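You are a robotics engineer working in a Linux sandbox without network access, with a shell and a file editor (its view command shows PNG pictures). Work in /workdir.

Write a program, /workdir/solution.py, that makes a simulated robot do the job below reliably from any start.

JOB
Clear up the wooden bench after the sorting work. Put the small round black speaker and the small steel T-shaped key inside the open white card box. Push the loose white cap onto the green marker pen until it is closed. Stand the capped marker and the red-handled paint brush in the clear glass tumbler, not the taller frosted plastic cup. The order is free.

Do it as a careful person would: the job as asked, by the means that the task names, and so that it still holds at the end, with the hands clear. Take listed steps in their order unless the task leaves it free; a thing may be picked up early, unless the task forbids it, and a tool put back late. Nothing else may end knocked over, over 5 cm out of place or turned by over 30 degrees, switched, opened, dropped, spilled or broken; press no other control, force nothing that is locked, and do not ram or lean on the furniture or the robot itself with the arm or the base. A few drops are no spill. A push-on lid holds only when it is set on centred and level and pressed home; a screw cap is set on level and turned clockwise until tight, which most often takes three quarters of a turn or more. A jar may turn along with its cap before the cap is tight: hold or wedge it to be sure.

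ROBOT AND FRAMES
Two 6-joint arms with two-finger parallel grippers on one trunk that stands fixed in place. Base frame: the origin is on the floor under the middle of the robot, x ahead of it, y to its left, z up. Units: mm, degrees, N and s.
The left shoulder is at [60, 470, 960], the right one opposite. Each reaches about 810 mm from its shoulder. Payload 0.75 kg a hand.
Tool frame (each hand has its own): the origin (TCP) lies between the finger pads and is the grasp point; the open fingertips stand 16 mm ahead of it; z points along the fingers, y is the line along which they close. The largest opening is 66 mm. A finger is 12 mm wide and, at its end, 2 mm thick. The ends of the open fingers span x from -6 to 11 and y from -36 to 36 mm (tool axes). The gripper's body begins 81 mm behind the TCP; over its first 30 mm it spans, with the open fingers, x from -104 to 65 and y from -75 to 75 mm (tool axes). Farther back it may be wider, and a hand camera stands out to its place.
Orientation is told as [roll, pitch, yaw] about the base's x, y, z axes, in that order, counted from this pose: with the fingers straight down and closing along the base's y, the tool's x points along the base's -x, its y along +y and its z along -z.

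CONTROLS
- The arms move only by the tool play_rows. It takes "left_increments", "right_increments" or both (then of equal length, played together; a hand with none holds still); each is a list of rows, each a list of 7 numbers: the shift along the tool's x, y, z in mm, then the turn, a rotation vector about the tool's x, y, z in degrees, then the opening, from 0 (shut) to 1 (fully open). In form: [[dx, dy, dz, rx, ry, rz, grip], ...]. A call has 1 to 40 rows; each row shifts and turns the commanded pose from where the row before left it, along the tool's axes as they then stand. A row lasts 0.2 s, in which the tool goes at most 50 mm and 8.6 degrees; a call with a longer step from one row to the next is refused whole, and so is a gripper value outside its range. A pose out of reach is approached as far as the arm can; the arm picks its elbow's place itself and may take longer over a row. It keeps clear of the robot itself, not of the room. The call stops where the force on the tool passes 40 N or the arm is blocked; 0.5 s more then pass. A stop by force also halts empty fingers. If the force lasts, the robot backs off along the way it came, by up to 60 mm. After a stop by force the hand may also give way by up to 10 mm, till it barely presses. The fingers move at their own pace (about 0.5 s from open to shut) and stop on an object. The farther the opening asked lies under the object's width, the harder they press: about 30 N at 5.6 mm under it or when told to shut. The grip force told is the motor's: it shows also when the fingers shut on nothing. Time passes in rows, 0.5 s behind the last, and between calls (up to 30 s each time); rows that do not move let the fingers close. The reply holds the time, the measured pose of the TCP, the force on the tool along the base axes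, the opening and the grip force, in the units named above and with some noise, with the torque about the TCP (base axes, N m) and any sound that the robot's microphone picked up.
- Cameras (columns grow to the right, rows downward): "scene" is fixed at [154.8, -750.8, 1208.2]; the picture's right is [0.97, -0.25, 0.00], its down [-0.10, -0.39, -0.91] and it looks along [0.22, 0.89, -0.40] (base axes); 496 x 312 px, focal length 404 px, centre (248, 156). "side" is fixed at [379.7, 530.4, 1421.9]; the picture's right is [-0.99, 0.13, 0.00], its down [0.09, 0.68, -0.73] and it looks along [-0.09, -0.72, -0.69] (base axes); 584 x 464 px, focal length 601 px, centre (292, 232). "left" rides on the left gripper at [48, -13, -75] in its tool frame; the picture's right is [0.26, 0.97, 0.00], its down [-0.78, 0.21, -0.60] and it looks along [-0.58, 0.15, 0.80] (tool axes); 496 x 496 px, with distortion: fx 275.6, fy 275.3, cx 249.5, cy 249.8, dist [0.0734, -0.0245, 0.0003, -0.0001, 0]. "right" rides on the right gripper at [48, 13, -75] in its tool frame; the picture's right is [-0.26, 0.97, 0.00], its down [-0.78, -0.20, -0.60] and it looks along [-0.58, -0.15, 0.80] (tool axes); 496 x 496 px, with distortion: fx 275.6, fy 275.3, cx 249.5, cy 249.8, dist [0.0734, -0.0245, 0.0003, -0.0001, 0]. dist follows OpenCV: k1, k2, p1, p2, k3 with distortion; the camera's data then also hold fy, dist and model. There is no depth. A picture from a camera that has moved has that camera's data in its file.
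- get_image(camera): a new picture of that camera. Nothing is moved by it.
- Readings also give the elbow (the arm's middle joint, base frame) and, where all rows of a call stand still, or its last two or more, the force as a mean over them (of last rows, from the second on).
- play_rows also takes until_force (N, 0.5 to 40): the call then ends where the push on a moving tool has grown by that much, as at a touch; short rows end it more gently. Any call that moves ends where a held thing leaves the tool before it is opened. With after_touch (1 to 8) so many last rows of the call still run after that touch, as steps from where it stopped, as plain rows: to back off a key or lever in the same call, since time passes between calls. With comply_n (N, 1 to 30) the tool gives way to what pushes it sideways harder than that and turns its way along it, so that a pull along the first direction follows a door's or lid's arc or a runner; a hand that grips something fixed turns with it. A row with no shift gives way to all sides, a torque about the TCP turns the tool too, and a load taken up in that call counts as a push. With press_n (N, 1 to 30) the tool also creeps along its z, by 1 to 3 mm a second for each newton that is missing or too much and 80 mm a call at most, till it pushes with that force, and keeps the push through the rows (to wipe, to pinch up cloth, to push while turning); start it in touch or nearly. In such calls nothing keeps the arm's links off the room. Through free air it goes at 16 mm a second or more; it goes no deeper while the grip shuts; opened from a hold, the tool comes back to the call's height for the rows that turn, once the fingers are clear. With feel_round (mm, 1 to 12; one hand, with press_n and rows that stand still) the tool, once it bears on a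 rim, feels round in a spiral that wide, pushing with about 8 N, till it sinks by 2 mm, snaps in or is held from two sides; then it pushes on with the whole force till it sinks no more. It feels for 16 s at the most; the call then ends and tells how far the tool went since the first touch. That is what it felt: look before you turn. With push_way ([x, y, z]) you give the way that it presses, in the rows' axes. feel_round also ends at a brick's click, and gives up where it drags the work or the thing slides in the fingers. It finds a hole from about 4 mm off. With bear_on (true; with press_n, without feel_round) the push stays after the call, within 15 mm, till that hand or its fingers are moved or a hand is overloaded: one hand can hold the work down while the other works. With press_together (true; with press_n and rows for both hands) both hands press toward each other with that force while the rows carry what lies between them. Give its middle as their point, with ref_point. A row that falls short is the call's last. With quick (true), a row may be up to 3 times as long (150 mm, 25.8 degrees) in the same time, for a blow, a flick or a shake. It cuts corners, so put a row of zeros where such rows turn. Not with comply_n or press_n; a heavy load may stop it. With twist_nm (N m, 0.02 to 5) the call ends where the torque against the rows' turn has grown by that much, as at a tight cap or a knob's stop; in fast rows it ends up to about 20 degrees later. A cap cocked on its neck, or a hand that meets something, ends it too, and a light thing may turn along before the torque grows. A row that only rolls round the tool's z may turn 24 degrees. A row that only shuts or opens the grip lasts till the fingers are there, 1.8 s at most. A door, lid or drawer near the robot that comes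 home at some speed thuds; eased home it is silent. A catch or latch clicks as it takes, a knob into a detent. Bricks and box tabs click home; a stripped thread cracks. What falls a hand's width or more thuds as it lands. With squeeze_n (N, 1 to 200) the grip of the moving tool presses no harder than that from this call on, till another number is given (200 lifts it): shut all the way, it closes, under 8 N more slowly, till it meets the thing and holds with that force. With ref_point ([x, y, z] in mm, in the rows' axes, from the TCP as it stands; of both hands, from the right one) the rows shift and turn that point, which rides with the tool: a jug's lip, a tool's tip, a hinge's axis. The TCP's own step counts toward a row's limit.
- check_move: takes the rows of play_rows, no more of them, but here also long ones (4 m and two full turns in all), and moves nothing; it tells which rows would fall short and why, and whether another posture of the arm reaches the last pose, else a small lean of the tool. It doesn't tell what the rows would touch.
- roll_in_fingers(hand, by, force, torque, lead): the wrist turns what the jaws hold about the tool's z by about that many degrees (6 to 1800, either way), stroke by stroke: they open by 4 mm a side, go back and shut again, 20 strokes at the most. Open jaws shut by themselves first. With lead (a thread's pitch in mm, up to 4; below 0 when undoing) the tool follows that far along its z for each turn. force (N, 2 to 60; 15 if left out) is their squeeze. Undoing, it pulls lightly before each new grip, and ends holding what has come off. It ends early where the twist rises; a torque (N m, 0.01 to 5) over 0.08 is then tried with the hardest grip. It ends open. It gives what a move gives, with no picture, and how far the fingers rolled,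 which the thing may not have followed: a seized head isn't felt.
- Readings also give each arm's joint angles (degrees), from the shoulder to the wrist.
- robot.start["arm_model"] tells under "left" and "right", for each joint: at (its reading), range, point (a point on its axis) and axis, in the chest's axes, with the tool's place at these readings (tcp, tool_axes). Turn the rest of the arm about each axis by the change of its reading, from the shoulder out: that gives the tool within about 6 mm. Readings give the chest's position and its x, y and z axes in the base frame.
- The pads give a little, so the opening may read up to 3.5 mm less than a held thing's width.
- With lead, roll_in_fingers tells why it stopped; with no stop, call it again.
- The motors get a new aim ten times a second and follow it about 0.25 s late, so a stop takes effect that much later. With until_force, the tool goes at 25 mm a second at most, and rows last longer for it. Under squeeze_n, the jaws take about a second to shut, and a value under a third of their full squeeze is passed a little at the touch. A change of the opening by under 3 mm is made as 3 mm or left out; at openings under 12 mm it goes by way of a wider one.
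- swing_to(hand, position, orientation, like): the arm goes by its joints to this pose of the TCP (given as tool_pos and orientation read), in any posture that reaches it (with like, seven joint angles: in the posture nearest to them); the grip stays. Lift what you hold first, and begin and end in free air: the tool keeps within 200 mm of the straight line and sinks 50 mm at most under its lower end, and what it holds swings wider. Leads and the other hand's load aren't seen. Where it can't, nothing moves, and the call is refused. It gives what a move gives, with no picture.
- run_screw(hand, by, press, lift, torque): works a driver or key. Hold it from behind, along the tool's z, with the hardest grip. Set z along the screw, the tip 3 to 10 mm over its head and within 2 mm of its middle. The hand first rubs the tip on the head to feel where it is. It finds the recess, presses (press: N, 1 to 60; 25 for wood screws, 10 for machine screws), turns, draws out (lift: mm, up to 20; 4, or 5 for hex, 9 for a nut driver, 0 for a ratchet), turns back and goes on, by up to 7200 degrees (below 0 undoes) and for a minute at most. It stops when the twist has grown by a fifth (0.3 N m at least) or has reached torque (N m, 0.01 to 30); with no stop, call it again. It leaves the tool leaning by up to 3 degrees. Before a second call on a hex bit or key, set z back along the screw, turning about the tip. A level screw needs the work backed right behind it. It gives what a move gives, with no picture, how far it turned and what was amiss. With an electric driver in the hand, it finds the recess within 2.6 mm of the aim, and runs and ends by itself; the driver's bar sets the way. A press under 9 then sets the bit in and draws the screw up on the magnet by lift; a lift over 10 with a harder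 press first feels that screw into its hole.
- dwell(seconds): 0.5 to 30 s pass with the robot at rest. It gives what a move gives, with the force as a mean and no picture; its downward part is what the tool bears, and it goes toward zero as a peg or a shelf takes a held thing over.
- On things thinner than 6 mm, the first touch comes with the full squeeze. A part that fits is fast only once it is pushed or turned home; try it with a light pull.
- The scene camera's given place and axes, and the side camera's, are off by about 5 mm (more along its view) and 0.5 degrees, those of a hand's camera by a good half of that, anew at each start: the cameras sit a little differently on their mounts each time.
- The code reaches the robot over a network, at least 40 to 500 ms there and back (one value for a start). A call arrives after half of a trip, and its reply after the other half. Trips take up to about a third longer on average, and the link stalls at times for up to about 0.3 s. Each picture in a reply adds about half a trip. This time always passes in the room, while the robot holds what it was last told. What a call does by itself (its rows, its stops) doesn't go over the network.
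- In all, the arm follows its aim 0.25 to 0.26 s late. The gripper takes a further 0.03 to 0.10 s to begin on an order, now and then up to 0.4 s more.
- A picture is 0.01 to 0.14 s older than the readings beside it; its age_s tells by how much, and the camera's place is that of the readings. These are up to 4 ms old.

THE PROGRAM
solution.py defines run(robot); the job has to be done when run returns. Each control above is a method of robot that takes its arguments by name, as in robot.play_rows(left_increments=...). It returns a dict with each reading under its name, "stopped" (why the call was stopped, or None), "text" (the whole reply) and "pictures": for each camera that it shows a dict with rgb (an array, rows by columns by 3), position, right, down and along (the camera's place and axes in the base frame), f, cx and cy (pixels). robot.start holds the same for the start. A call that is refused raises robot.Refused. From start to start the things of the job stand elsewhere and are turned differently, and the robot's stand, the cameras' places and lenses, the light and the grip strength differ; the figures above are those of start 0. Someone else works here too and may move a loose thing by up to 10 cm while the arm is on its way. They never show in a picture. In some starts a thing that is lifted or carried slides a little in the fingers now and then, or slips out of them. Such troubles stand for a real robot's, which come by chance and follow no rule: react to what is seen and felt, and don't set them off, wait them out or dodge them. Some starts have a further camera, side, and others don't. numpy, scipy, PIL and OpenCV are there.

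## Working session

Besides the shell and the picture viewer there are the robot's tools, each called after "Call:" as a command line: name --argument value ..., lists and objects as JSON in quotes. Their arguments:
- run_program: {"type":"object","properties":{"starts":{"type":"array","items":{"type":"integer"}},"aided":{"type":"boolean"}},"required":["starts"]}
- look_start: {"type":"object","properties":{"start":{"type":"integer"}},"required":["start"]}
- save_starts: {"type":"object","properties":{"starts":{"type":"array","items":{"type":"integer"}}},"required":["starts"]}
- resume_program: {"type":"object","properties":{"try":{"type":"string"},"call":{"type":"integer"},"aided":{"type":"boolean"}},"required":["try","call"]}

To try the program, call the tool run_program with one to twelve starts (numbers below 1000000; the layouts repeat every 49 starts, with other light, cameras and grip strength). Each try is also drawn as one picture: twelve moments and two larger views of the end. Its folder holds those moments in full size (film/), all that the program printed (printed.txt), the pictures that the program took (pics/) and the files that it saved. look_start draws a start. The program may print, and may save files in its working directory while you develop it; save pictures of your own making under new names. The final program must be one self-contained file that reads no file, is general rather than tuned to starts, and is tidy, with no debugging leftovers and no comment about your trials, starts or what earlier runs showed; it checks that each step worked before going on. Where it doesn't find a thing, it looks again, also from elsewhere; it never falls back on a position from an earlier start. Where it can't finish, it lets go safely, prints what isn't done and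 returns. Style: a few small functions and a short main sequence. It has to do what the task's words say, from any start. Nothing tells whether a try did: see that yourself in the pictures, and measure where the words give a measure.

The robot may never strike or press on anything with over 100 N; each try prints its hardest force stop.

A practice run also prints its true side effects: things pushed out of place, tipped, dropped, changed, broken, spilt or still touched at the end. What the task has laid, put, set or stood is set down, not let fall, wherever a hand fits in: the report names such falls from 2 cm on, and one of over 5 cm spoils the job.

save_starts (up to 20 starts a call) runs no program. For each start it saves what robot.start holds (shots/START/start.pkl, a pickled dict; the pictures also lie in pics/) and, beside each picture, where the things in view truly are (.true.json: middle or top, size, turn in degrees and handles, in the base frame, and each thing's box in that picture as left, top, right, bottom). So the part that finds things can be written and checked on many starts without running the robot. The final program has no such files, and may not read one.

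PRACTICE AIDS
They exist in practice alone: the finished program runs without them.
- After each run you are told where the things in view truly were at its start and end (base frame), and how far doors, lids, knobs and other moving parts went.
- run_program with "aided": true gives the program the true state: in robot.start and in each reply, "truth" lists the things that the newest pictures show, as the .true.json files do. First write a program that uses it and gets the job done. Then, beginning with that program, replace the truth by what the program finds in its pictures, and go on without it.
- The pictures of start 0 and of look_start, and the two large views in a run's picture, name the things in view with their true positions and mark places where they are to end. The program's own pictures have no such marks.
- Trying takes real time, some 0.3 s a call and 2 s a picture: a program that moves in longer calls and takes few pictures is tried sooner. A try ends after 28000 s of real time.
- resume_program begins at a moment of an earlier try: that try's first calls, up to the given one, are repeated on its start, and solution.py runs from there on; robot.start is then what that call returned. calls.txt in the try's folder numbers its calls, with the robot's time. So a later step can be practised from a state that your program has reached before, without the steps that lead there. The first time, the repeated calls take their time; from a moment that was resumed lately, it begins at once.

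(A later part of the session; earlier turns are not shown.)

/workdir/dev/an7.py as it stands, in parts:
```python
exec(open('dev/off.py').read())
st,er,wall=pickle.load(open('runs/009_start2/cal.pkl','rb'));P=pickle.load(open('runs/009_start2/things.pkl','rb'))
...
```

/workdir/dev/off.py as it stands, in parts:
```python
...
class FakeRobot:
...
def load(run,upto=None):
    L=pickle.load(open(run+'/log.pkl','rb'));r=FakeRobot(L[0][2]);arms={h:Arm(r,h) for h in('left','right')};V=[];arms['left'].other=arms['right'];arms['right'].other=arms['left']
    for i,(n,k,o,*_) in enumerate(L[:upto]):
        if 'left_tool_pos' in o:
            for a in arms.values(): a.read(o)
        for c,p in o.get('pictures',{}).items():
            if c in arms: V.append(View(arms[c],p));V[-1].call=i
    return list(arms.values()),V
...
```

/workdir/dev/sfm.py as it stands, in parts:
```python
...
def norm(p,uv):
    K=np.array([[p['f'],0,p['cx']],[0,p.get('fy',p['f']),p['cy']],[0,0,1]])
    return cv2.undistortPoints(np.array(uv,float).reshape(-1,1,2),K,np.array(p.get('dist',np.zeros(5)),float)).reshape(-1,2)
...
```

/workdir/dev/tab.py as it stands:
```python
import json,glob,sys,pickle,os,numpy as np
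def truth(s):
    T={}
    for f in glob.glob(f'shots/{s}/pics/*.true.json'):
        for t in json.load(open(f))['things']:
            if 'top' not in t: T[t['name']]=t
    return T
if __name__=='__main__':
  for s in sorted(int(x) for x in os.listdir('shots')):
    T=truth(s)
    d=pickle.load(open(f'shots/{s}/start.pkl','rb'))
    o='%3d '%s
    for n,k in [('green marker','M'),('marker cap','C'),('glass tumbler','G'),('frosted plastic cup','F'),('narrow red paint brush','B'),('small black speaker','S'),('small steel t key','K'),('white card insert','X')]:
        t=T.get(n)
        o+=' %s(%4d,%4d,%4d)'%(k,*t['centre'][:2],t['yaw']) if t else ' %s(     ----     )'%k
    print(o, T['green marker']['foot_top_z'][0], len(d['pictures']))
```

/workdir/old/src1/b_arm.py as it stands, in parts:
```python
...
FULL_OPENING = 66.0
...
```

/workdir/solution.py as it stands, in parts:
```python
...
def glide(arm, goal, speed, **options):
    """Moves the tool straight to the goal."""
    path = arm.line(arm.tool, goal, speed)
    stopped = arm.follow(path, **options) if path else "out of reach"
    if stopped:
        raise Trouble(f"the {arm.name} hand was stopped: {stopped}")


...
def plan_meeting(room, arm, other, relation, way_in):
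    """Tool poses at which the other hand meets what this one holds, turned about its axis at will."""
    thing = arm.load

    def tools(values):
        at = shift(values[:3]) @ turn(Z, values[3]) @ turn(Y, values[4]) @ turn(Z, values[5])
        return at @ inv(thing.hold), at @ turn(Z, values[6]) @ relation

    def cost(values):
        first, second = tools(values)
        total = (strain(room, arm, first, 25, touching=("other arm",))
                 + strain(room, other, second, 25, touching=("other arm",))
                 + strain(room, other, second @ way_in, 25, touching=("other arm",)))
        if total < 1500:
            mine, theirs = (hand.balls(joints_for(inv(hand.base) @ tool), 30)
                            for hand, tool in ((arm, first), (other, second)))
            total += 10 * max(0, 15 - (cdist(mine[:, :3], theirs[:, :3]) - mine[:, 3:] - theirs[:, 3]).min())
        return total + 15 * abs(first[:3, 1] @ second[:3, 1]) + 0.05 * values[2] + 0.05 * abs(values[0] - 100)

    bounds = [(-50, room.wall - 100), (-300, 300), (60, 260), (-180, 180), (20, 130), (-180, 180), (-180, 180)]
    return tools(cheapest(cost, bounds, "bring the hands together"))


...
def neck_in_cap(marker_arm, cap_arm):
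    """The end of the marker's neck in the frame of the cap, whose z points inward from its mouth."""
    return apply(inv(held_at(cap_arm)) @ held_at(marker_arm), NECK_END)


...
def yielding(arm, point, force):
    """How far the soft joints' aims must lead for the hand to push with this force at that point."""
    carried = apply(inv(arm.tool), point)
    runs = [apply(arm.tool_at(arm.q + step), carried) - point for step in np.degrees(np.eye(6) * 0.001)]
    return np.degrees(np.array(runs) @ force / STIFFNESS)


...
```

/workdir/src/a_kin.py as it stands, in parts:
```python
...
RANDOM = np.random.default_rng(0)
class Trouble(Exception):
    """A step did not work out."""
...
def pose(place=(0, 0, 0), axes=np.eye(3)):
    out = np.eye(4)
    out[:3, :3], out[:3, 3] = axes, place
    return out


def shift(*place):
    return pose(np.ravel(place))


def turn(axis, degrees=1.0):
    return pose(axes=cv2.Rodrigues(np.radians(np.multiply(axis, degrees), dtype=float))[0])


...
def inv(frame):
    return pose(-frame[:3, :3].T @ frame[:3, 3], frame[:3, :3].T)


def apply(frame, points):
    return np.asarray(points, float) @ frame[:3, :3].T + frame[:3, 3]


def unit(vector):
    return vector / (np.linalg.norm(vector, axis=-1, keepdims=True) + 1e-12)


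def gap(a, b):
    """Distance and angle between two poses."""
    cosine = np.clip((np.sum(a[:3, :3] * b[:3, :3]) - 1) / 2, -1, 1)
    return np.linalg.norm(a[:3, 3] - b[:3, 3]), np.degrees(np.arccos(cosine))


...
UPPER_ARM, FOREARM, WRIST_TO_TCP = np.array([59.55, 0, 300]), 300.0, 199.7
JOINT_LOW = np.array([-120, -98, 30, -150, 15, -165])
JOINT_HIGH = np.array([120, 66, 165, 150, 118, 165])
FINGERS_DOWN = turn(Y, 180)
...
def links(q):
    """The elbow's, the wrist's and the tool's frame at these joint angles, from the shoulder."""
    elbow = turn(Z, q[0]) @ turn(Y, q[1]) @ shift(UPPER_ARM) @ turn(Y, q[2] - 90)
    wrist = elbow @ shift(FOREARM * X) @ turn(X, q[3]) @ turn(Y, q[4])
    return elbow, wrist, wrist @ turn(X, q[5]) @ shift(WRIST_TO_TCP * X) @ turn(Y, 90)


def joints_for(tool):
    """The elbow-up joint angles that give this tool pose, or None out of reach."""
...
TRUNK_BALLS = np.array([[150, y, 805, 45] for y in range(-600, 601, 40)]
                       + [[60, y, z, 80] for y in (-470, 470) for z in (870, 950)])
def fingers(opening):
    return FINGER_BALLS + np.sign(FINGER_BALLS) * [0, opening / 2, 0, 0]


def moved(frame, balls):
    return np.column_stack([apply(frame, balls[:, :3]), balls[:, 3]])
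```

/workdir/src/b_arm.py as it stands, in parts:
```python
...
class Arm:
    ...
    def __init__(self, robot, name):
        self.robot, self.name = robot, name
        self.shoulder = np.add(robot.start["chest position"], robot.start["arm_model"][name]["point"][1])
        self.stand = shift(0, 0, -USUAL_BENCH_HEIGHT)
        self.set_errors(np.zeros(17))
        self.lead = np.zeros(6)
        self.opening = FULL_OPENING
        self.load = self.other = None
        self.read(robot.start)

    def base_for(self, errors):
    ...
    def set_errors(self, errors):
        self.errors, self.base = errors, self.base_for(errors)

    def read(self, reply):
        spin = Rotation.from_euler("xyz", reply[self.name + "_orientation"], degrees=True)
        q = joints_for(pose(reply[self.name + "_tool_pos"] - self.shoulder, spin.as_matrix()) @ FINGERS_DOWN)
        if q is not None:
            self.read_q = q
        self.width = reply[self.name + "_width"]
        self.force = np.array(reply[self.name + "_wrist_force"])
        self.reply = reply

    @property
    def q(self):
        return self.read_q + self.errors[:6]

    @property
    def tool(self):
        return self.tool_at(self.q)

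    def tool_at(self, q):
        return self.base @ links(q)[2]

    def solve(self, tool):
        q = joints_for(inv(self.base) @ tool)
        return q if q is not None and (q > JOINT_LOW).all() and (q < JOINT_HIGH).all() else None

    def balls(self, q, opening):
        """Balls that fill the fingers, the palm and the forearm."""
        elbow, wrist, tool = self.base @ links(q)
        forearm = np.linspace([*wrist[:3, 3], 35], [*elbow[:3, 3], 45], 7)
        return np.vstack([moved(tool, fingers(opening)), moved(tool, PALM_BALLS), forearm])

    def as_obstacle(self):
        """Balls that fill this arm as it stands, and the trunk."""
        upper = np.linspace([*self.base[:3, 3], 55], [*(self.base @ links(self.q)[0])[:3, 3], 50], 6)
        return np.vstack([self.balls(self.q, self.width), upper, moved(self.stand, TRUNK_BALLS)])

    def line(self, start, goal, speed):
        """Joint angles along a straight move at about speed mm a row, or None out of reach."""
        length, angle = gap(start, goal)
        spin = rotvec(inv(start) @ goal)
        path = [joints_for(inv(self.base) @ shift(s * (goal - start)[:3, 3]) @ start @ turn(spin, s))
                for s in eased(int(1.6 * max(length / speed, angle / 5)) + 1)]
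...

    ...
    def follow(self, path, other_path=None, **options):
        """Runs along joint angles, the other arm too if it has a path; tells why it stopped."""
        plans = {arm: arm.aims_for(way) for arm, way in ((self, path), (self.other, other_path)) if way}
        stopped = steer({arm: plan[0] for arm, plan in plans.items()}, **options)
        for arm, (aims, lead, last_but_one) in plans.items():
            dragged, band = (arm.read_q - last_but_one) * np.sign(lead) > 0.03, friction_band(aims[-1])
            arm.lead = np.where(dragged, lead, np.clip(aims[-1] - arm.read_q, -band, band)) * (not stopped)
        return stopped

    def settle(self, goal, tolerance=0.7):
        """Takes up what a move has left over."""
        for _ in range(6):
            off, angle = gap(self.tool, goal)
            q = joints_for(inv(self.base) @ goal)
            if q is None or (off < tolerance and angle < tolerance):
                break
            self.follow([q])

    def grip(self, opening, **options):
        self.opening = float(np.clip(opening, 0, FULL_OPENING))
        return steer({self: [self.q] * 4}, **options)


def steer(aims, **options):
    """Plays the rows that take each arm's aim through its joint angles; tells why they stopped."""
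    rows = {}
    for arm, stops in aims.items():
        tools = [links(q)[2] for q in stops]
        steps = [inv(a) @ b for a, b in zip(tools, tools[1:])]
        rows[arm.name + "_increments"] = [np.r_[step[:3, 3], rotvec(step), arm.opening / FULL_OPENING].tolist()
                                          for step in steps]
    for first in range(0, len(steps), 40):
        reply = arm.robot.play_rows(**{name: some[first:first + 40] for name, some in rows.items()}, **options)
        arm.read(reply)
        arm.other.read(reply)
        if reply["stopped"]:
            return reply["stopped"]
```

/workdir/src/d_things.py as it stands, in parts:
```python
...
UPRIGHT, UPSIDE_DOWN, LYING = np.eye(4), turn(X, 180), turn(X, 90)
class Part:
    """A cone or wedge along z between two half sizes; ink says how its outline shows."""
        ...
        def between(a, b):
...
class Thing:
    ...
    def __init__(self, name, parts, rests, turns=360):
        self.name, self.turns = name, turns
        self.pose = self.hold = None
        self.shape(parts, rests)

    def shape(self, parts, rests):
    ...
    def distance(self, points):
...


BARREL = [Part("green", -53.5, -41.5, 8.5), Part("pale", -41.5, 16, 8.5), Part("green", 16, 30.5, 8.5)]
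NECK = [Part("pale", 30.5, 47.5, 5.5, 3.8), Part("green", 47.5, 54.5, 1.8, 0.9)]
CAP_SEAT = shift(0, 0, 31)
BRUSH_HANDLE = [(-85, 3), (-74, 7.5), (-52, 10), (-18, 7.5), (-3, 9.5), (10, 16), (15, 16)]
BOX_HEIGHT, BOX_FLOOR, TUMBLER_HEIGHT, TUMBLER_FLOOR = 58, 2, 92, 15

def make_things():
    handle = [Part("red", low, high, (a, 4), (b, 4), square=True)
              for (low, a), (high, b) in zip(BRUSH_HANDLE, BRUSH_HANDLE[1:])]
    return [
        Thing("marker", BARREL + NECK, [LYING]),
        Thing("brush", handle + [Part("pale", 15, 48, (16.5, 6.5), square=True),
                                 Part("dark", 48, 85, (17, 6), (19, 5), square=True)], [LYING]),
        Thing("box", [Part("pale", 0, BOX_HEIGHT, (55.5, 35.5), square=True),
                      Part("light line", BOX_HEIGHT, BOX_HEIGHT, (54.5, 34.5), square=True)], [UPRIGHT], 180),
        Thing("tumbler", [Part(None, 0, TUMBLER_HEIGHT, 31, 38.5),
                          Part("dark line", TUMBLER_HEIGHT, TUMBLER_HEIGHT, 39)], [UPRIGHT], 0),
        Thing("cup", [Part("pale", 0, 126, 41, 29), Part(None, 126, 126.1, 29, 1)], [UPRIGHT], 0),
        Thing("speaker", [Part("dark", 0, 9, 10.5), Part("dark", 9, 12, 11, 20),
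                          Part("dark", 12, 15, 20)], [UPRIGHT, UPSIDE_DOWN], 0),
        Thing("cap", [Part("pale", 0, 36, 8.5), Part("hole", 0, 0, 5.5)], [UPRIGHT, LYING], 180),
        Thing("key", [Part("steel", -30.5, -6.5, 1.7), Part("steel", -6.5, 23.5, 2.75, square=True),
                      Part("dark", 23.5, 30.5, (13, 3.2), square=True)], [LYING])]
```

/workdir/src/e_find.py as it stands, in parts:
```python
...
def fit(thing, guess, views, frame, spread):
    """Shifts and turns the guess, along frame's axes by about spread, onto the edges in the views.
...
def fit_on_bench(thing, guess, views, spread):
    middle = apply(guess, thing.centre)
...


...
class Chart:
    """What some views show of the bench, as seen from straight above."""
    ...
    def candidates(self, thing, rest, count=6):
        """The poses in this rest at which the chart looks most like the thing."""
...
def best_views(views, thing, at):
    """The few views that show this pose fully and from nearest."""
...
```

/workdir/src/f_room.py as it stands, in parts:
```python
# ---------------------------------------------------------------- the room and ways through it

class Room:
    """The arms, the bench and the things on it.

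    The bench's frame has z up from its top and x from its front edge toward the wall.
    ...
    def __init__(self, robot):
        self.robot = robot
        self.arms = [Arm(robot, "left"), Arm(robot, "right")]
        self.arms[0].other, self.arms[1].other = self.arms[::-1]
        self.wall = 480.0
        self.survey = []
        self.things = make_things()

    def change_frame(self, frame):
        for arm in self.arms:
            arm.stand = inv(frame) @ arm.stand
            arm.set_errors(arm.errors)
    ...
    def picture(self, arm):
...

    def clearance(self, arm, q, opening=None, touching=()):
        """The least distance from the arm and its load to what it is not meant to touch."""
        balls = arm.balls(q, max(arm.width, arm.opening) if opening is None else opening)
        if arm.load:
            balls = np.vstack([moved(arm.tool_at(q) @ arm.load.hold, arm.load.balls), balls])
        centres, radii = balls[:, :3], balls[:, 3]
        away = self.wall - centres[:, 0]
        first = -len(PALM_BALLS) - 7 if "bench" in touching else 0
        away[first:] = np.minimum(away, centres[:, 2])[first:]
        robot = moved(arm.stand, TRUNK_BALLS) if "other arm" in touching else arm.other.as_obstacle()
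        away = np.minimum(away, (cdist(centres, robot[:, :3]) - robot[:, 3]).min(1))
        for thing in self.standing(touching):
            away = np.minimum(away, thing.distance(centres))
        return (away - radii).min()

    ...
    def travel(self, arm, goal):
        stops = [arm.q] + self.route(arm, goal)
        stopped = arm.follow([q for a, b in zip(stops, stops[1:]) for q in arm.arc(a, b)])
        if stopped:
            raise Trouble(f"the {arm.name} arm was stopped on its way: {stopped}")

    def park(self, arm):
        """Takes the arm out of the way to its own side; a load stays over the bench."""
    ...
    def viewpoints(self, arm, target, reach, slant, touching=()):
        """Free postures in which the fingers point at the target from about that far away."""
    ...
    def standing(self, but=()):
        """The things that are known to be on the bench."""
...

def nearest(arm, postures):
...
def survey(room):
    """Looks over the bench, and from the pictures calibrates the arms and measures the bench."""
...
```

```bash
cd /workdir; cp -r src old/src_ctx2; python - <<'E'
p='src/b_arm.py';s=open(p).read()
s=s.replace('''    def as_obstacle(self):
        """Balls that fill this arm as it stands, and the trunk."""
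        upper = np.linspace([*self.base[:3, 3], 55], [*(self.base @ links(self.q)[0])[:3, 3], 50], 6)
        return np.vstack([self.balls(self.q, self.width), upper, moved(self.stand, TRUNK_BALLS)])
''','''    def upper_balls(self, q):
        return np.linspace([*self.base[:3, 3], 55], [*(self.base @ links(q)[0])[:3, 3], 50], 6)

    def as_obstacle(self):
        """Balls that fill this arm as it stands, and the trunk."""
        return np.vstack([self.balls(self.q, self.width), self.upper_balls(self.q),
                          moved(self.stand, TRUNK_BALLS)])
''')
s=s.replace('''        self.force = np.array(reply[self.name + "_wrist_force"])
        self.reply = reply
''','''        self.force = np.array(reply[self.name + "_wrist_force"])
        self.reply = reply
        self.heard += str(reply.get("heard", ""))

    @property
    def held_at(self):
        return self.tool @ self.load.hold

    def check_load(self):
        if self.load and self.opening == 0 and self.width < 1.5:
            thing, self.load = self.load, None
            thing.last_place = self.tool[:3, 3] * [1, 1, 0]
            raise Trouble(f"the {thing.name} slipped out of the {self.name} hand")
''')
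s=s.replace('''        self.load = self.other = None
''','''        self.load = self.other = None
        self.heard = ""
''')
s=s.replace('''        arm.other.read(reply)
        if reply["stopped"]:''','''        arm.other.read(reply)
        arm.check_load()
        arm.other.check_load()
        if reply["stopped"]:''')
s=s.replace('''    def settle(self''','''    def glide(self, goal, speed):
        """Moves the tool straight to the goal."""
        path = self.line(self.tool, goal, speed)
        stopped = self.follow(path) if path else "out of reach"
        if stopped:
            raise Trouble(f"the {self.name} hand was stopped: {stopped}")

    def settle(self''')
s=s.replace("for _ in range(6):\n            off, angle","for _ in range(4):\n            off, angle")
s=s.replace('''    def grip(self, opening, **options):''','''    def grip(self, opening):''').replace("[self.q] * 4}, **options)","[self.q] * 6})")
open(p,'w').write(s)

p='src/d_things.py';s=open(p).read()
s=s.replace('''Part("green", 16, 30.5, 8.5)]
NECK = [Part("pale", 30.5, 47.5, 5.5, 3.8), Part("green", 47.5, 54.5, 1.8, 0.9)]
CAP_SEAT = shift(0, 0, 31)''','''Part("green", 16, 30.5, 8.5)]
NECK = [Part("pale", 33.5, 47.5, 5.4, 3.8), Part("green", 47.5, 54.5, 1.8, 0.9)]
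SEATED_CAP = [Part("pale", 33.5, 69.5, 8.5)]''')
s=s.replace('''        self.pose = self.hold = None
''','''        self.pose = self.hold = self.last_place = None
''')
s=s.replace('''BOX_HEIGHT, BOX_FLOOR, TUMBLER_HEIGHT, TUMBLER_FLOOR = 58, 2, 92, 15''','''BOX_HEIGHT, TUMBLER_HEIGHT = 58, 92
FLOORS = {"box": 2, "tumbler": 15}''')
s=s.replace('''Part(None, 0, TUMBLER_HEIGHT, 31, 38.5),''','''Part(None, 0, TUMBLER_HEIGHT, 29, 37),''')
open(p,'w').write(s)

p='src/f_room.py';s=open(p).read()
s=s.replace('''# ---------------------------------------------------------------- the room and ways through it
''','''# ---------------------------------------------------------------- the room and ways through it

CLUTTER_HEIGHT = 30

''')
s=s.replace('''        away[first:] = np.minimum(away, centres[:, 2])[first:]
''','''        away[first:] = np.minimum(away, centres[:, 2] - CLUTTER_HEIGHT)[first:]
        upper = arm.upper_balls(q)
        away[:-7] = np.minimum(away[:-7], (cdist(centres[:-7], upper[:, :3]) - upper[:, 3]).min(1))
''')
s=s.replace('''        if stopped:
            raise Trouble(f"the {arm.name} arm was stopped on its way: {stopped}")''','''        if stopped or gap(arm.tool, arm.tool_at(goal))[0] > 30:
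            raise Trouble(f"the {arm.name} arm was stopped on its way: {stopped}")''')
s=s.replace('''        self.things = make_things()
''','''        self.things = make_things()

    def __getitem__(self, name):
        return next(thing for thing in self.things if thing.name == name)
''')
open(p,'w').write(s)
E
cat > src/g_pick.py <<'E'
# ---------------------------------------------------------------- finding things

LEAST_SUPPORT = {"marker": 0.38, "brush": 0.38, "box": 0.3, "tumbler": 0.45, "cup": 0.2,
                 "speaker": 0.5, "cap": 0.38, "key": 0.38}


def identify(room, thing, chart):
    """Puts the thing where it fits the chart best; tells whether it fits anywhere."""
    found = []
    for rest in thing.rests:
        for guess, likeness in chart.candidates(thing, rest):
            at, support = fit_on_bench(thing, guess, best_views(chart.views, thing, guess), 3)
            points = apply(at, thing.balls[:, :3])
            apart = all(np.mean(other.distance(points) < 6) < 0.25 for other in room.standing([thing]))
            if apart and support > LEAST_SUPPORT[thing.name]:
                found.append((likeness * support ** 2, at))
    note("id", thing.name, [round(f[0], 2) for f in sorted(found, key=lambda pair: -pair[0])[:3]])
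    if found:
        thing.pose = max(found, key=lambda pair: pair[0])[1]
    return bool(found)


def look_round(room, targets):
    """A chart from fresh views of these places, each by the nearer arm."""
    views = []
    for target in targets:
        arm = min(room.arms, key=lambda arm: np.linalg.norm(arm.base[:3, 3] - target) + 150 * bool(arm.load))
        room.park(arm.other)
        postures = room.viewpoints(arm, target, 300 if arm.load else 230, (0, 25))
        if postures:
            room.travel(arm, nearest(arm, postures[:3]))
            views.append(room.picture(arm))
    return Chart(views, room.wall)


def search(room, thing):
    """Looks for a thing around the place where it was last, then all along the bench."""
    rounds = [[[room.wall * across, along, 0] for along in range(-330, 331, 110) for across in (0.25, 0.6)]]
    last = thing.last_place if thing.pose is None else thing.middle
    if last is not None:
        rounds.insert(0, [[np.clip(last[0] + across, 30, room.wall - 80), last[1] + along, 0]
                          for across, along in ((0, 0), (0, 70), (60, 0), (0, -70), (-60, 0))])
    for targets in rounds:
        if identify(room, thing, look_round(room, targets)):
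            return
    thing.pose = None
    raise Trouble(f"the {thing.name} is not to be seen")


def confirm(room, thing, view):
    """Places the thing exactly by this view; where it is no longer there, searches for it."""
    at, support = max((fit_on_bench(thing, thing.pose, [view], spread) for spread in (2, 5)),
                      key=lambda pair: pair[1])
    note("look", thing.name, round(support, 2), np.round(gap(at, thing.pose), 1))
    if support < 0.85 * LEAST_SUPPORT[thing.name]:
        search(room, thing)
        raise Trouble(f"the {thing.name} was not where it had been seen")
    thing.pose = at


def fit_load(arm, view):
    """Where the held thing truly is, for it may have slid in the fingers."""
    guesses = [arm.held_at @ shift(0, 0, slid) for slid in (0, 0, -7, 7, -14, 14)]
    fits = [fit(arm.load, guess, [view], arm.tool, [2, 0.7, 2, 0.7, 4, 0.7]) for guess in guesses]
    at, support = max(fits, key=lambda pair: pair[1] - 0.003 * gap(pair[0], arm.held_at)[0])
    note("load", arm.load.name, round(support, 2), np.round(gap(at, arm.held_at), 1))
    return at if support > 0.25 else arm.held_at


# ---------------------------------------------------------------- planning

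def cheapest(cost, bounds, what):
    """The values within the bounds at which the cost is least."""
    for size in (12, 30):
        found = optimize.differential_evolution(cost, bounds, strategy="randtobest1bin", popsize=size,
                                                maxiter=24, tol=0, atol=0.05, polish=False, seed=RANDOM)
        if found.fun < 100:
            note(what, found.x.round(), round(found.fun, 1))
            return found.x
    raise Trouble(f"no way to {what}")


def strain(room, arm, tool, margin, **options):
    """A cost for this tool pose: near 0 if it is easy and free, over 100 if it cannot be taken."""
    q = joints_for(inv(arm.base) @ tool)
    if q is None:
        return 1500 + np.linalg.norm(apply(tool, -WRIST_TO_TCP * Z) - arm.base[:3, 3])
    excess = np.maximum(JOINT_LOW - q, q - JOINT_HIGH)
    spare = room.clearance(arm, q, **options) - margin
    fault = max(-spare, 0) + np.maximum(excess, 0).sum()
    unease = np.maximum(excess + [0, 10, 30, 60, 20, 45], 0) @ [0, 0.1, 0.15, 0.03, 0.1, 0.03]
    return 100 * (fault > 0) + 5 * fault + unease + 0.5 * max(10 - spare, 0)


# ---------------------------------------------------------------- picking up

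HOVER = 75
GRIPS = {  # place along the thing's z, width there, most sideways lean, and when it lies: way of its z
    "key": (8, 5.5, 4, None), "speaker": (13.5, 40, 4, None), "brush": (-52, 20, 4, [-0.79, 0, 0.61]),
    "marker": (-14, 17, 15, [-1, 0, 0]), "cap": (24, 17, 6, [0.79, 0, -0.61])}


def is_lying(at):
    return abs(at[2, 2]) < 0.7


def grip_pose(thing, heading, tilt, sideways):
    """A tool pose from which the fingers close on the thing; a lying one sets the heading."""
    along, width = GRIPS[thing.name][:2]
    if is_lying(thing.pose):
        heading = np.degrees(np.arctan2(thing.pose[1, 2], thing.pose[0, 2])) + 180 * (heading > 180)
    tool = (shift(apply(thing.pose, along * Z)) @ turn(Z, heading) @ turn(X, sideways) @ turn(Y, tilt)
            @ FINGERS_DOWN @ shift(-1, 0, -1))
    tips = moved(tool, fingers(width + 12))
    sunk = max(0, (0 if thing.name == "key" else 1.5) - (tips[:, 2] - tips[:, 3]).min())
    return tool @ shift(0, 0, sunk / tool[2, 2])


def wide_open(thing):
    return min(GRIPS[thing.name][1] + 24, FULL_OPENING)


def plan_grip(room, arm, thing):
    most, way = GRIPS[thing.name][2:]

    def cost(values):
        tool = grip_pose(thing, *values)
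        slant = abs(values[1])
        if way and is_lying(thing.pose):
            slant = np.degrees(np.arccos(thing.pose[:3, 2] @ tool[:3, :3] @ unit(way) * 0.9999))
        near = dict(opening=wide_open(thing), touching=("bench", "other arm", thing))
        return (strain(room, arm, tool, 4, **near) + strain(room, arm, tool @ shift(0, 0, -30), 4, **near)
                + strain(room, arm, tool @ shift(0, 0, -HOVER), 4, opening=FULL_OPENING, touching=("other arm",))
                + 0.3 * slant + 0.3 * abs(values[2]))

    return cheapest(cost, [(0, 360), (-42, 42), (-most, most)], f"take the {thing.name}")


def pick(room, arm, thing, values):
    """Looks at the thing from close by, grips it and lifts it."""
    room.park(arm.other)
    arm.opening = FULL_OPENING
    room.travel(arm, arm.solve(grip_pose(thing, *values) @ shift(0, 0, -HOVER)))
    confirm(room, thing, room.picture(arm))
    tool, arm.opening = grip_pose(thing, *values), wide_open(thing)
    arm.glide(tool @ shift(0, 0, -10), 15)
    arm.glide(tool, 4)
    arm.settle(tool, 1)
    note("at", (inv(tool) @ arm.tool)[:3, 3].round(1))
    arm.grip(0)
    along, width = GRIPS[thing.name][:2]
    note("width", arm.width)
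    if not width - 3.9 < arm.width < width + 3:
        arm.grip(FULL_OPENING)
        raise Trouble(f"the fingers missed the {thing.name}")
    hold = inv(arm.tool) @ thing.pose
    thing.hold = shift(0, -apply(hold, along * Z)[1], 0) @ hold
    arm.load, thing.pose = thing, None
    arm.glide(shift(0, 0, 30) @ arm.tool @ shift(0, 0, -25), 12)


# ---------------------------------------------------------------- putting in

def put_pose(thing, vessel, x, y, fall, heading, *tilt):
    """Where the thing is let go: its lowest part at x, y in the vessel and fall above the floor."""
    upright = {"marker": UPRIGHT, "brush": UPSIDE_DOWN}.get(thing.name, thing.rests[0])
    at = turn([*tilt, 0]) @ turn(Z, heading) @ upright
    points = apply(at, thing.points)
    lowest = points[:, 2].min()
    foot = points[points[:, 2] < lowest + 20].mean(0)
    return vessel.pose @ shift(x - foot[0], y - foot[1], FLOORS[vessel.name] + fall - lowest) @ at


def above(thing, vessel, at):
    """The shift that lifts the thing from this pose clear over the vessel."""
    return shift(0, 0, vessel.points[:, 2].max() + 22 - apply(at, thing.points)[:, 2].min())


def plan_put(room, arm, vessel):
    thing, in_box = arm.load, vessel.name == "box"
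    options = dict(opening=GRIPS[thing.name][1] + 10, touching=("bench", "other arm"))

    def cost(values):
        at = put_pose(thing, vessel, *values)
        tool, tilt = at @ inv(thing.hold), np.hypot(*values[4:])
        if in_box:
            wish = 2 * max(apply(at, thing.centre)[2] - thing.rests[0][2, 3] - 16, 0) + 0.1 * tilt
        elif thing.name == "marker":
            wish = values[2] + abs(tilt - 12) - 0.5 * (apply(inv(vessel.pose) @ at, thing.centre)[:2] @ unit(np.array([values[5], -values[4]])))
        else:
            wish = values[2] + 0.2 * tilt
        return (wish + strain(room, arm, tool, 1, **options) + strain(room, arm, shift(0, 0, 35) @ tool, 1, **options)
                + strain(room, arm, above(thing, vessel, at) @ tool, 5, touching=("other arm",), opening=20)
                + strain(room, arm, tool @ shift(0, 0, -30), -30, **options))

    reach, tilt = ((35, 15), 40) if in_box else ((15, 15), 20)
    bounds = [(-reach[0], reach[0]), (-reach[1], reach[1]), (5, 35) if in_box else (2, 10), (0, 360), (-tilt, tilt), (-tilt, tilt)]
    return cheapest(cost, bounds, f"put the {thing.name} in the {vessel.name}")


def put(room, arm, vessel):
    """Takes the load over the vessel, looks at both, lowers it in and lets go."""
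    thing = arm.load
    room.park(arm.other)
    values = plan_put(room, arm, vessel)
    at = put_pose(thing, vessel, *values)
    room.travel(arm, arm.solve(above(thing, vessel, at) @ at @ inv(thing.hold)))
    view = room.picture(arm)
    confirm(room, vessel, view)
    thing.hold = inv(arm.tool) @ fit_load(arm, view)
    at = put_pose(thing, vessel, *values)
    tool, lift = at @ inv(thing.hold), above(thing, vessel, at)
    arm.glide(shift(0, 0, lift[2, 3] - 12) @ tool, 6)
    arm.glide(shift(0, 0, 8) @ tool, 10)
    arm.glide(tool, 4)
    note("put", (arm.tool - tool)[:3, 3].round(1))
    thing.pose, arm.load = shift(0, 0, -values[2]) @ arm.held_at, None
    arm.grip(arm.width + 12)
    arm.glide(tool @ shift(0, 0, -30), 8)
    arm.glide(shift(0, 0, 50) @ arm.tool, 15)
    room.picture(arm)


E
cat > src/h_mate.py <<'E'
# ---------------------------------------------------------------- capping the marker

NECK_END, SEAT_DEPTH = 47.5 * Z, 14
STIFFNESS = np.array([150, 250, 280, 60, 150, 1e4])  # of the joints, N m / rad


def plan_meeting(room, arm, other, relation, way_in):
    """Tool poses at which the other hand meets what this one holds, turned about its axis at will."""
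    thing = arm.load

    def tools(values):
        at = shift(values[:3]) @ turn(Z, values[3]) @ turn(Y, values[4]) @ turn(Z, values[5])
        return at @ inv(thing.hold), at @ turn(Z, values[6]) @ relation

    def cost(values):
        first, second = tools(values)
        total = (strain(room, arm, first, 15, touching=("other arm",))
                 + strain(room, other, second, 15, touching=("other arm",))
                 + strain(room, other, second @ way_in, 15, touching=("other arm",)))
        if total < 1500:
            mine, theirs = (hand.balls(joints_for(inv(hand.base) @ tool), 30)
                            for hand, tool in ((arm, first), (other, second)))
            total += 10 * max(0, 15 - (cdist(mine[:, :3], theirs[:, :3]) - mine[:, 3:] - theirs[:, 3]).min())
        return total + 15 * abs(first[:3, 1] @ second[:3, 1]) + 0.05 * values[2] + 0.05 * abs(values[0] - 100)

    bounds = [(-50, room.wall - 100), (-300, 300), (60, 260), (-180, 180), (20, 100), (-180, 180), (-180, 180)]
    return tools(cheapest(cost, bounds, "bring the hands together"))


def neck_in_cap(marker_arm, cap_arm):
    """The end of the marker's neck in the frame of the cap, whose z points inward from its mouth."""
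    return apply(inv(cap_arm.held_at) @ marker_arm.held_at, NECK_END)


def in_line(marker_arm, cap_arm, depth):
    """The pose of the cap's hand that sets the cap on the marker's axis, the neck so deep inside."""
    mouth = marker_arm.held_at @ shift(NECK_END - depth * Z)
    now = inv(mouth) @ cap_arm.held_at
    return mouth @ turn(Z, np.degrees(np.arctan2(now[1, 0], now[0, 0]))) @ inv(cap_arm.load.hold)


def sight_joint(room, marker_arm, cap_arm):
    """Measures with both cameras where the neck and the cap's mouth are."""
    views = [room.picture(marker_arm), room.picture(cap_arm)]
    for arm, point, (own, across) in ((marker_arm, NECK_END, views), (cap_arm, np.zeros(3), views[::-1])):
        at = fit_load(arm, own)
        seen, support = fit(arm.load, at, [across], shift(apply(at, point)), [1.5, 1.5, 1.5, 0, 0, 0])
        ends = np.array([apply(at, point), apply(seen, point)])
        rays = unit(ends - [own.eye, across.eye])
        off_ray = 1.01 * np.eye(3) - rays[:, :, None] * rays[:, None]
        true = np.linalg.solve(off_ray.sum(0), (off_ray @ ends[..., None]).sum(0))[:, 0]
        note("across", round(support, 2), round(np.linalg.norm(true - ends[0]), 1))
        arm.load.hold = inv(arm.tool) @ shift(true - ends[0]) @ at


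def centre_cap(marker_arm, cap_arm):
    """Brings the neck onto the cap's axis by the wrists alone, which stick less than the shoulders."""
    arms = marker_arm, cap_arm
    neck = apply(marker_arm.held_at, NECK_END)
    step = -cap_arm.held_at[:3, :2] @ neck_in_cap(*arms)[:2]
    wrists = [apply(arm.tool, -WRIST_TO_TCP * Z) for arm in arms]
    run = np.vstack([np.cross(np.eye(3), neck - wrists[0]), np.cross(np.eye(3), wrists[1] - neck)]).T
    spins = np.degrees(np.linalg.pinv(run) @ step).reshape(2, 3)
    marker_arm.follow(*([joints_for(inv(arm.base) @ shift(wrist) @ turn(spin) @ shift(-wrist) @ arm.tool)]
                        for arm, wrist, spin in zip(arms, wrists, spins)))


def enter(marker_arm, cap_arm):
    """Feeds the cap over the neck in short steps, centring it in between."""
    trace = []
    for step in range(24):
        *aside, depth = neck_in_cap(marker_arm, cap_arm)
        trace.append(round(depth))
        if depth > 4:
            note("enter", trace, np.round(aside, 1))
            return
        if np.hypot(*aside) > 0.9 and step % 3 < 2:
            centre_cap(marker_arm, cap_arm)
        else:
            cap_arm.glide(shift(-4 * cap_arm.held_at[:3, 2]) @ cap_arm.tool, 4)
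    note("enter", trace)
    raise Trouble("the cap does not go over the neck")


def yielding(arm, point, force):
    """How far the soft joints' aims must lead for the hand to push with this force at that point."""
    carried = apply(inv(arm.tool), point)
    runs = [apply(arm.tool_at(arm.q + step), carried) - point for step in np.degrees(np.eye(6) * 0.001)]
    return np.degrees(np.array(runs) @ force / STIFFNESS)


def press_home(marker_arm, cap_arm):
    """Presses harder and harder along the axis till the cap snaps home or slides in the fingers."""
    arms, mouth, marker_arm.heard = (marker_arm, cap_arm), cap_arm.held_at, ""
    starts = {arm: arm.q for arm in arms}
    per_newton = {arm: yielding(arm, mouth[:3, 3], way * mouth[:3, 2]) for arm, way in zip(arms, (1, -1))}
    aims, trace = starts, []
    for force in range(9, 37, 3):
        before, aims = aims, {arm: starts[arm] + force * per_newton[arm] for arm in arms}
        stopped = steer({arm: [*np.linspace(before[arm], aims[arm], 4), aims[arm]] for arm in arms})
        trace.append((force, round(neck_in_cap(*arms)[2], 1), *[round(np.linalg.norm(a.force)) for a in arms]))
        if stopped or marker_arm.heard or neck_in_cap(*arms)[2] > SEAT_DEPTH + 4:
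            break
    note("PRESS", marker_arm.heard, bool(stopped), trace[-4:], neck_in_cap(*arms).round(1), marker_arm.reply["left_gripper_force"], marker_arm.reply["right_gripper_force"])
    if not stopped:
        steer({arm: np.linspace(aims[arm], arm.q, 8) for arm in arms})
    marker_arm.lead = cap_arm.lead = np.zeros(6)
    return "snap" in marker_arm.heard


def put_cap_on(room, marker_arm, cap_arm):
    marker, cap = marker_arm.load, cap_arm.load
    way_in = cap.hold @ shift(0, 0, 55) @ inv(cap.hold)
    first, second = plan_meeting(room, marker_arm, cap_arm, shift(NECK_END - SEAT_DEPTH * Z) @ inv(cap.hold), way_in)
    room.travel(marker_arm, marker_arm.solve(first))
    room.travel(cap_arm, cap_arm.solve(second @ way_in))
    sight_joint(room, marker_arm, cap_arm)
    cap_arm.glide(in_line(marker_arm, cap_arm, -15), 6)
    sight_joint(room, marker_arm, cap_arm)
    enter(marker_arm, cap_arm)
    if not press_home(marker_arm, cap_arm):
        raise Trouble("the cap did not snap home")
    at = fit_load(marker_arm, room.picture(marker_arm))
    marker.shape(BARREL + SEATED_CAP, [LYING])
    marker.hold, marker_arm.load, cap_arm.load = inv(cap_arm.tool) @ at, None, marker
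    marker_arm.grip(45)
    marker_arm.glide(marker_arm.tool @ shift(0, 0, -55), 10)


E
cat > src/z_main.py <<'E'
# ---------------------------------------------------------------- the job

def note(*words):
    print(*words)


def by_reach(room, *things):
    return sorted(room.arms, key=lambda arm: sum(np.linalg.norm(arm.base[:3, 3] - thing.middle) for thing in things))


def fetch(room, thing, vessel):
    """Picks the thing up with a hand that can also bring it into the vessel."""
    for arm in by_reach(room, thing, vessel):
        try:
            values = plan_grip(room, arm, thing)
            arm.load, thing.hold = thing, inv(grip_pose(thing, *values)) @ thing.pose
            plan_put(room, arm, vessel)
        except Trouble:
            continue
        finally:
            arm.load = None
        return pick(room, arm, thing, values)
    raise Trouble(f"no hand can bring the {thing.name} to the {vessel.name}")


def holder(room, thing):
    return next((arm for arm in room.arms if arm.load is thing), None)


def stow(room, thing, vessel):
    for each in (vessel, thing):
        if each.pose is None and not holder(room, each):
            search(room, each)
    if not holder(room, thing):
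        fetch(room, thing, vessel)
    put(room, holder(room, thing), vessel)


def cap_marker(room, marker, cap):
    cap_arm, marker_arm = by_reach(room, room["tumbler"])
    for arm, thing in ((cap_arm, cap), (marker_arm, marker)):
        if not arm.load:
            if thing.pose is None:
                search(room, thing)
            pick(room, arm, thing, plan_grip(room, arm, thing))
    put_cap_on(room, marker_arm, cap_arm)


def back_off(room):
    """After trouble, draws low hands up into free air."""
    for arm in room.arms:
        if room.clearance(arm, arm.q) < 4:
            arm.glide(shift(0, 0, 25) @ arm.tool @ shift(0, 0, -45), 10)


def persist(room, step, *names):
    for _ in range(3):
        try:
            step(room, *(room[name] for name in names))
            return True
        except Trouble as trouble:
            print("TROUBLE", trouble)
            if "snap" in str(trouble): raise
            back_off(room)
    return False


def run(robot):
    room = Room(robot)
    survey(room)
    chart = Chart(room.survey, room.wall)
    for thing in room.things:
        identify(room, thing, chart)
    save_state(room)
    persist(room, stow, "key", "box")
    persist(room, stow, "speaker", "box")
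    persist(room, cap_marker, "marker", "cap")
    persist(room, stow, "marker", "tumbler")
    persist(room, stow, "brush", "tumbler")
    for arm in room.arms:
        room.park(arm)
E
cat > dev/logger.py <<'E'
import pickle as _pk
class _Log:
    def __init__(s,r): s._r=r;s.start=r.start;s.Refused=r.Refused;s.L=[('start',{},r.start)]
    def __getattr__(s,n):
        f=getattr(s._r,n)
        def g(**k):
            o=f(**k);s.L.append((n,k,o));return o
        return g
_notes=[];_log=[]
def note(*w):
    _notes.append('%d '%(len(_log[0].L)-1)+' '.join(map(str,w)).replace('np.float64',''))
    if w[0] in ('PRESS',): print(_notes[-1])
def save_state(room):
    _pk.dump({t.name:(t.pose,t.hold) for t in room.things},open('things.pkl','wb'))
    _pk.dump((room.arms[0].stand,[a.errors for a in room.arms],room.wall),open('cal.pkl','wb'))
_run=run
def run(robot):
    np.set_printoptions(linewidth=200,suppress=True,precision=2)
    r=_Log(robot);_log[:]=[r];_notes.clear()
    try: _run(r)
    finally:
        for n,k,o in r.L:
            for c in [c for c in o.get('pictures',{}) if n!='get_image']: o['pictures'][c]['rgb']=o['pictures'][c]['rgb'] if n=='start' else None
        _pk.dump(r.L,open('log.pkl','wb'));open('notes.txt','w').write('\n'.join(_notes)+'\n')
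E
cat > dev/t_plan.py <<'E'
exec(open('dev/off.py').read())
from tab import truth
NAMES=dict(marker='green marker',cap='marker cap',tumbler='glass tumbler',cup='frosted plastic cup',brush='narrow red paint brush',speaker='small black speaker',key='small steel t key',box='white card insert')
def fake(s):
    T=truth(s);room=Room(FakeRobot(pickle.load(open(f'shots/{s}/start.pkl','rb'))));m=T['green marker']
    F=shift(m['centre'][0],m['centre'][1],734)@turn(Z,m['yaw'])@shift(-7,0,0);F=F@shift(0,(inv(F))[1,3],0);room.wall=306
    for a in room.arms: a.stand=inv(F);a.set_errors(a.errors);a.read_q=a.solve(a.stand@shift(290,np.sign(a.shoulder[1])*380,1060)@FINGERS_DOWN)
    for th in room.things:
        t=T.get(NAMES[th.name])
        if t: th.pose=inv(F)@shift(*t['centre'][:2],734)@turn(Z,t['yaw']+dict(marker=180,brush=BY,key=90).get(th.name,0))@th.rests[0]
    return room
BY=90
out=[]
def note(*w): out.append(' '.join(map(str,w[1:])))
if __name__=='__main__':
  for s in map(int,sys.argv[1:]):
    room=fake(s);t0=time.time();o='%d'%s
    for n,v in (('key','box'),('speaker','box'),('marker','tumbler'),('brush','tumbler')):
        th,ve=room[n],room[v];out.clear()
        try:
            if n=='marker':
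                ca,ma=by_reach(room,ve);cap=room['cap']
                for a,t in ((ca,cap),(ma,th)):
                    val=plan_grip(room,a,t);t.hold=inv(grip_pose(t,*val))@t.pose;t.pose=None;a.load=t
                rel=shift(NECK_END-SEAT_DEPTH*Z)@inv(cap.hold)
                plan_meeting(room,ma,ca,rel,cap.hold@shift(0,0,55)@inv(cap.hold))
                th.shape(BARREL+SEATED_CAP,[LYING]);th.hold=inv(rel);ma.load=None;ca.load=th;arm=ca
                val=plan_put(room,ca,ve)
            else:
                for arm in by_reach(room,th,ve):
                    try:
                        val=plan_grip(room,arm,th);arm.load=th;th.hold=inv(grip_pose(th,*val))@th.pose;val=plan_put(room,arm,ve);break
                    except Trouble as e: arm.load=None;out.append('X')
                else: raise Trouble('none')
            th.pose=shift(0,0,-val[2])@put_pose(th,ve,*val);arm.load=None
            o+='\n  %s %s %s'%(n[0],arm.name[0],' | '.join(out))
        except Trouble as e:
            o+='\n  %s FAIL %s %s'%(n,e,out)
            for a in room.arms: a.load=None
    print(re.sub(r'(?<=\S) +',' ',o).replace('. ',' '),round(time.time()-t0),flush=True)
E
sed -i '1s/import sys,/import re,sys,/' dev/off.py; export OMP_NUM_THREADS=1; python dev/t_plan.py 0 2 & python dev/t_plan.py 1 32; wait
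```

```text
0
  k r [83 -0 0.] 0.0 | [ 17 2 9 209 9 -18.] 6.0
  s r [349 0 0.] 0.0 | [ 11 8 6 16 13 -14.] 13.4
  m l [197 0 0.] 0.0 | [81 -0 -0.] 0.3 | [ 80 -104 99 97 40 106 -110.] 6.8 | [ -9 -5 2 129 8 -9.] -5.6
  b l [108 -34 -1.] 2.4 | [ 8 2 2 284 -0 -0.] 4.3 42
1
  k r [166 0 0.] 0.0 | [-10 -4 6 359 -33 20.] 30.5
  s r [41 -7 -0.] 2.3 | [-11 15 17 115 -13 37.] 49.7
  m l [224 -0 -0.] 0.0 | [155 0 0.] 0.2 | [ 107 -26 133 102 31 96 -135.] 7.4 | [ -5 -9 2 210 10 -7.] -5.6
  b l [ 57 -34 0.] 2.5 | [ 1 9 2 354 -1 0.] 5.8 43
2
  k r [275 -4 0.] 1.1 | [ 26 1 11 204 9 -35.] 32.9
  s r [122 0 0.] 0.0 | [-16 -14 20 113 9 -30.] 51.8
  m l [271 0 -0.] 0.0 | [104 -0 -0.] 0.2 | [101 19 138 82 63 55 1.] 8.0 | [ -4 -10 2 150 10 -7.] -5.2
  brush FAIL none ['X', 'X'] 34
32
  k r [74 -1 -0.] 0.2 | [-17 -5 5 95 -3 -31.] 24.3
  s r [63 -0 0.] 0.0 | [ -8 14 22 175 -5 -38.] 55.0
  m l [264 0 -0.] 0.0 | [126 0 0.] 0.3 | [ 70 -29 121 77 51 47 5.] 9.1 | [-10 -13 2 347 11 -8.] -1.3
  b l [83 -3 -0.] 11.1 | [ 8 0 2 274 -8 1.] 6.6 36
```

```bash
cd /workdir; export OMP_NUM_THREADS=1; python -m cProfile -s tottime dev/t_plan.py 0 2>&1 | head -32 | cut -c1-150
```

```text
0
  k r [83 -0 0.] 0.0 | [ 17 2 9 209 9 -18.] 6.0
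  s r [349 0 0.] 0.0 | [ 11 8 6 16 13 -14.] 13.4
  m l [197 0 0.] 0.0 | [81 -0 -0.] 0.3 | [ 80 -104 99 97 40 106 -110.] 6.8 | [ -9 -5 2 129 8 -9.] -5.6
  b l [108 -34 -1.] 2.4 | [ 8 2 2 284 -0 -0.] 4.3 47
         32194684 function calls (32176028 primitive calls) in 47.486 seconds

   Ordered by: internal time

   ncalls  tottime  percall  cumtime  percall filename:lineno(function)
   284773   18.523    0.000   24.277    0.000 <string>:505(distance)
   963985    4.340    0.000    4.340    0.000 {Rodrigues}
  1697783    1.900    0.000    2.605    0.000 _twodim_base_impl.py:176(eye)
   472689    1.796    0.000    1.893    0.000 <string>:42(apply)
  1697780    1.635    0.000    4.239    0.000 <string>:20(pose)
   963985    1.549    0.000    8.314    0.000 <string>:30(turn)
   852445    1.415    0.000    1.415    0.000 {method 'reduce' of 'numpy.ufunc' objects}
   114675    1.367    0.000    9.748    0.000 <string>:71(links)
    40505    1.085    0.000   40.533    0.001 <string>:752(clearance)
    82241    1.002    0.000    1.002    0.000 {built-in method scipy.spatial._distance_pybind.cdist_euclidean}
   342961    0.937    0.000    1.809    0.000 <string>:38(inv)
    47070    0.869    0.000    3.088    0.000 <string>:78(joints_for)
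    83574    0.745    0.000    1.246    0.000 function_base.py:26(linspace)
   569556    0.619    0.000    1.088    0.000 fromnumeric.py:41(_wrapit)
    44604    0.578    0.000   44.375    0.001 <string>:970(strain)
  1697826    0.450    0.000    0.450    0.000 {built-in method numpy.zeros}
   612627    0.429    0.000    1.728    0.000 fromnumeric.py:51(_wrapfunc)
   160815    0.385    0.000    0.512    0.000 _shape_base_impl.py:628(column_stack)
    43052    0.353    0.000    0.477    0.000 _index_tricks_impl.py:344(__getitem__)
    42967    0.350    0.000    5.849    0.000 <string>:194(balls)
   390832    0.309    0.000    1.820    0.000 <string>:26(shift)
   284821    0.267    0.000    0.568    0.000 fromnumeric.py:69(_wrapreduction)
```

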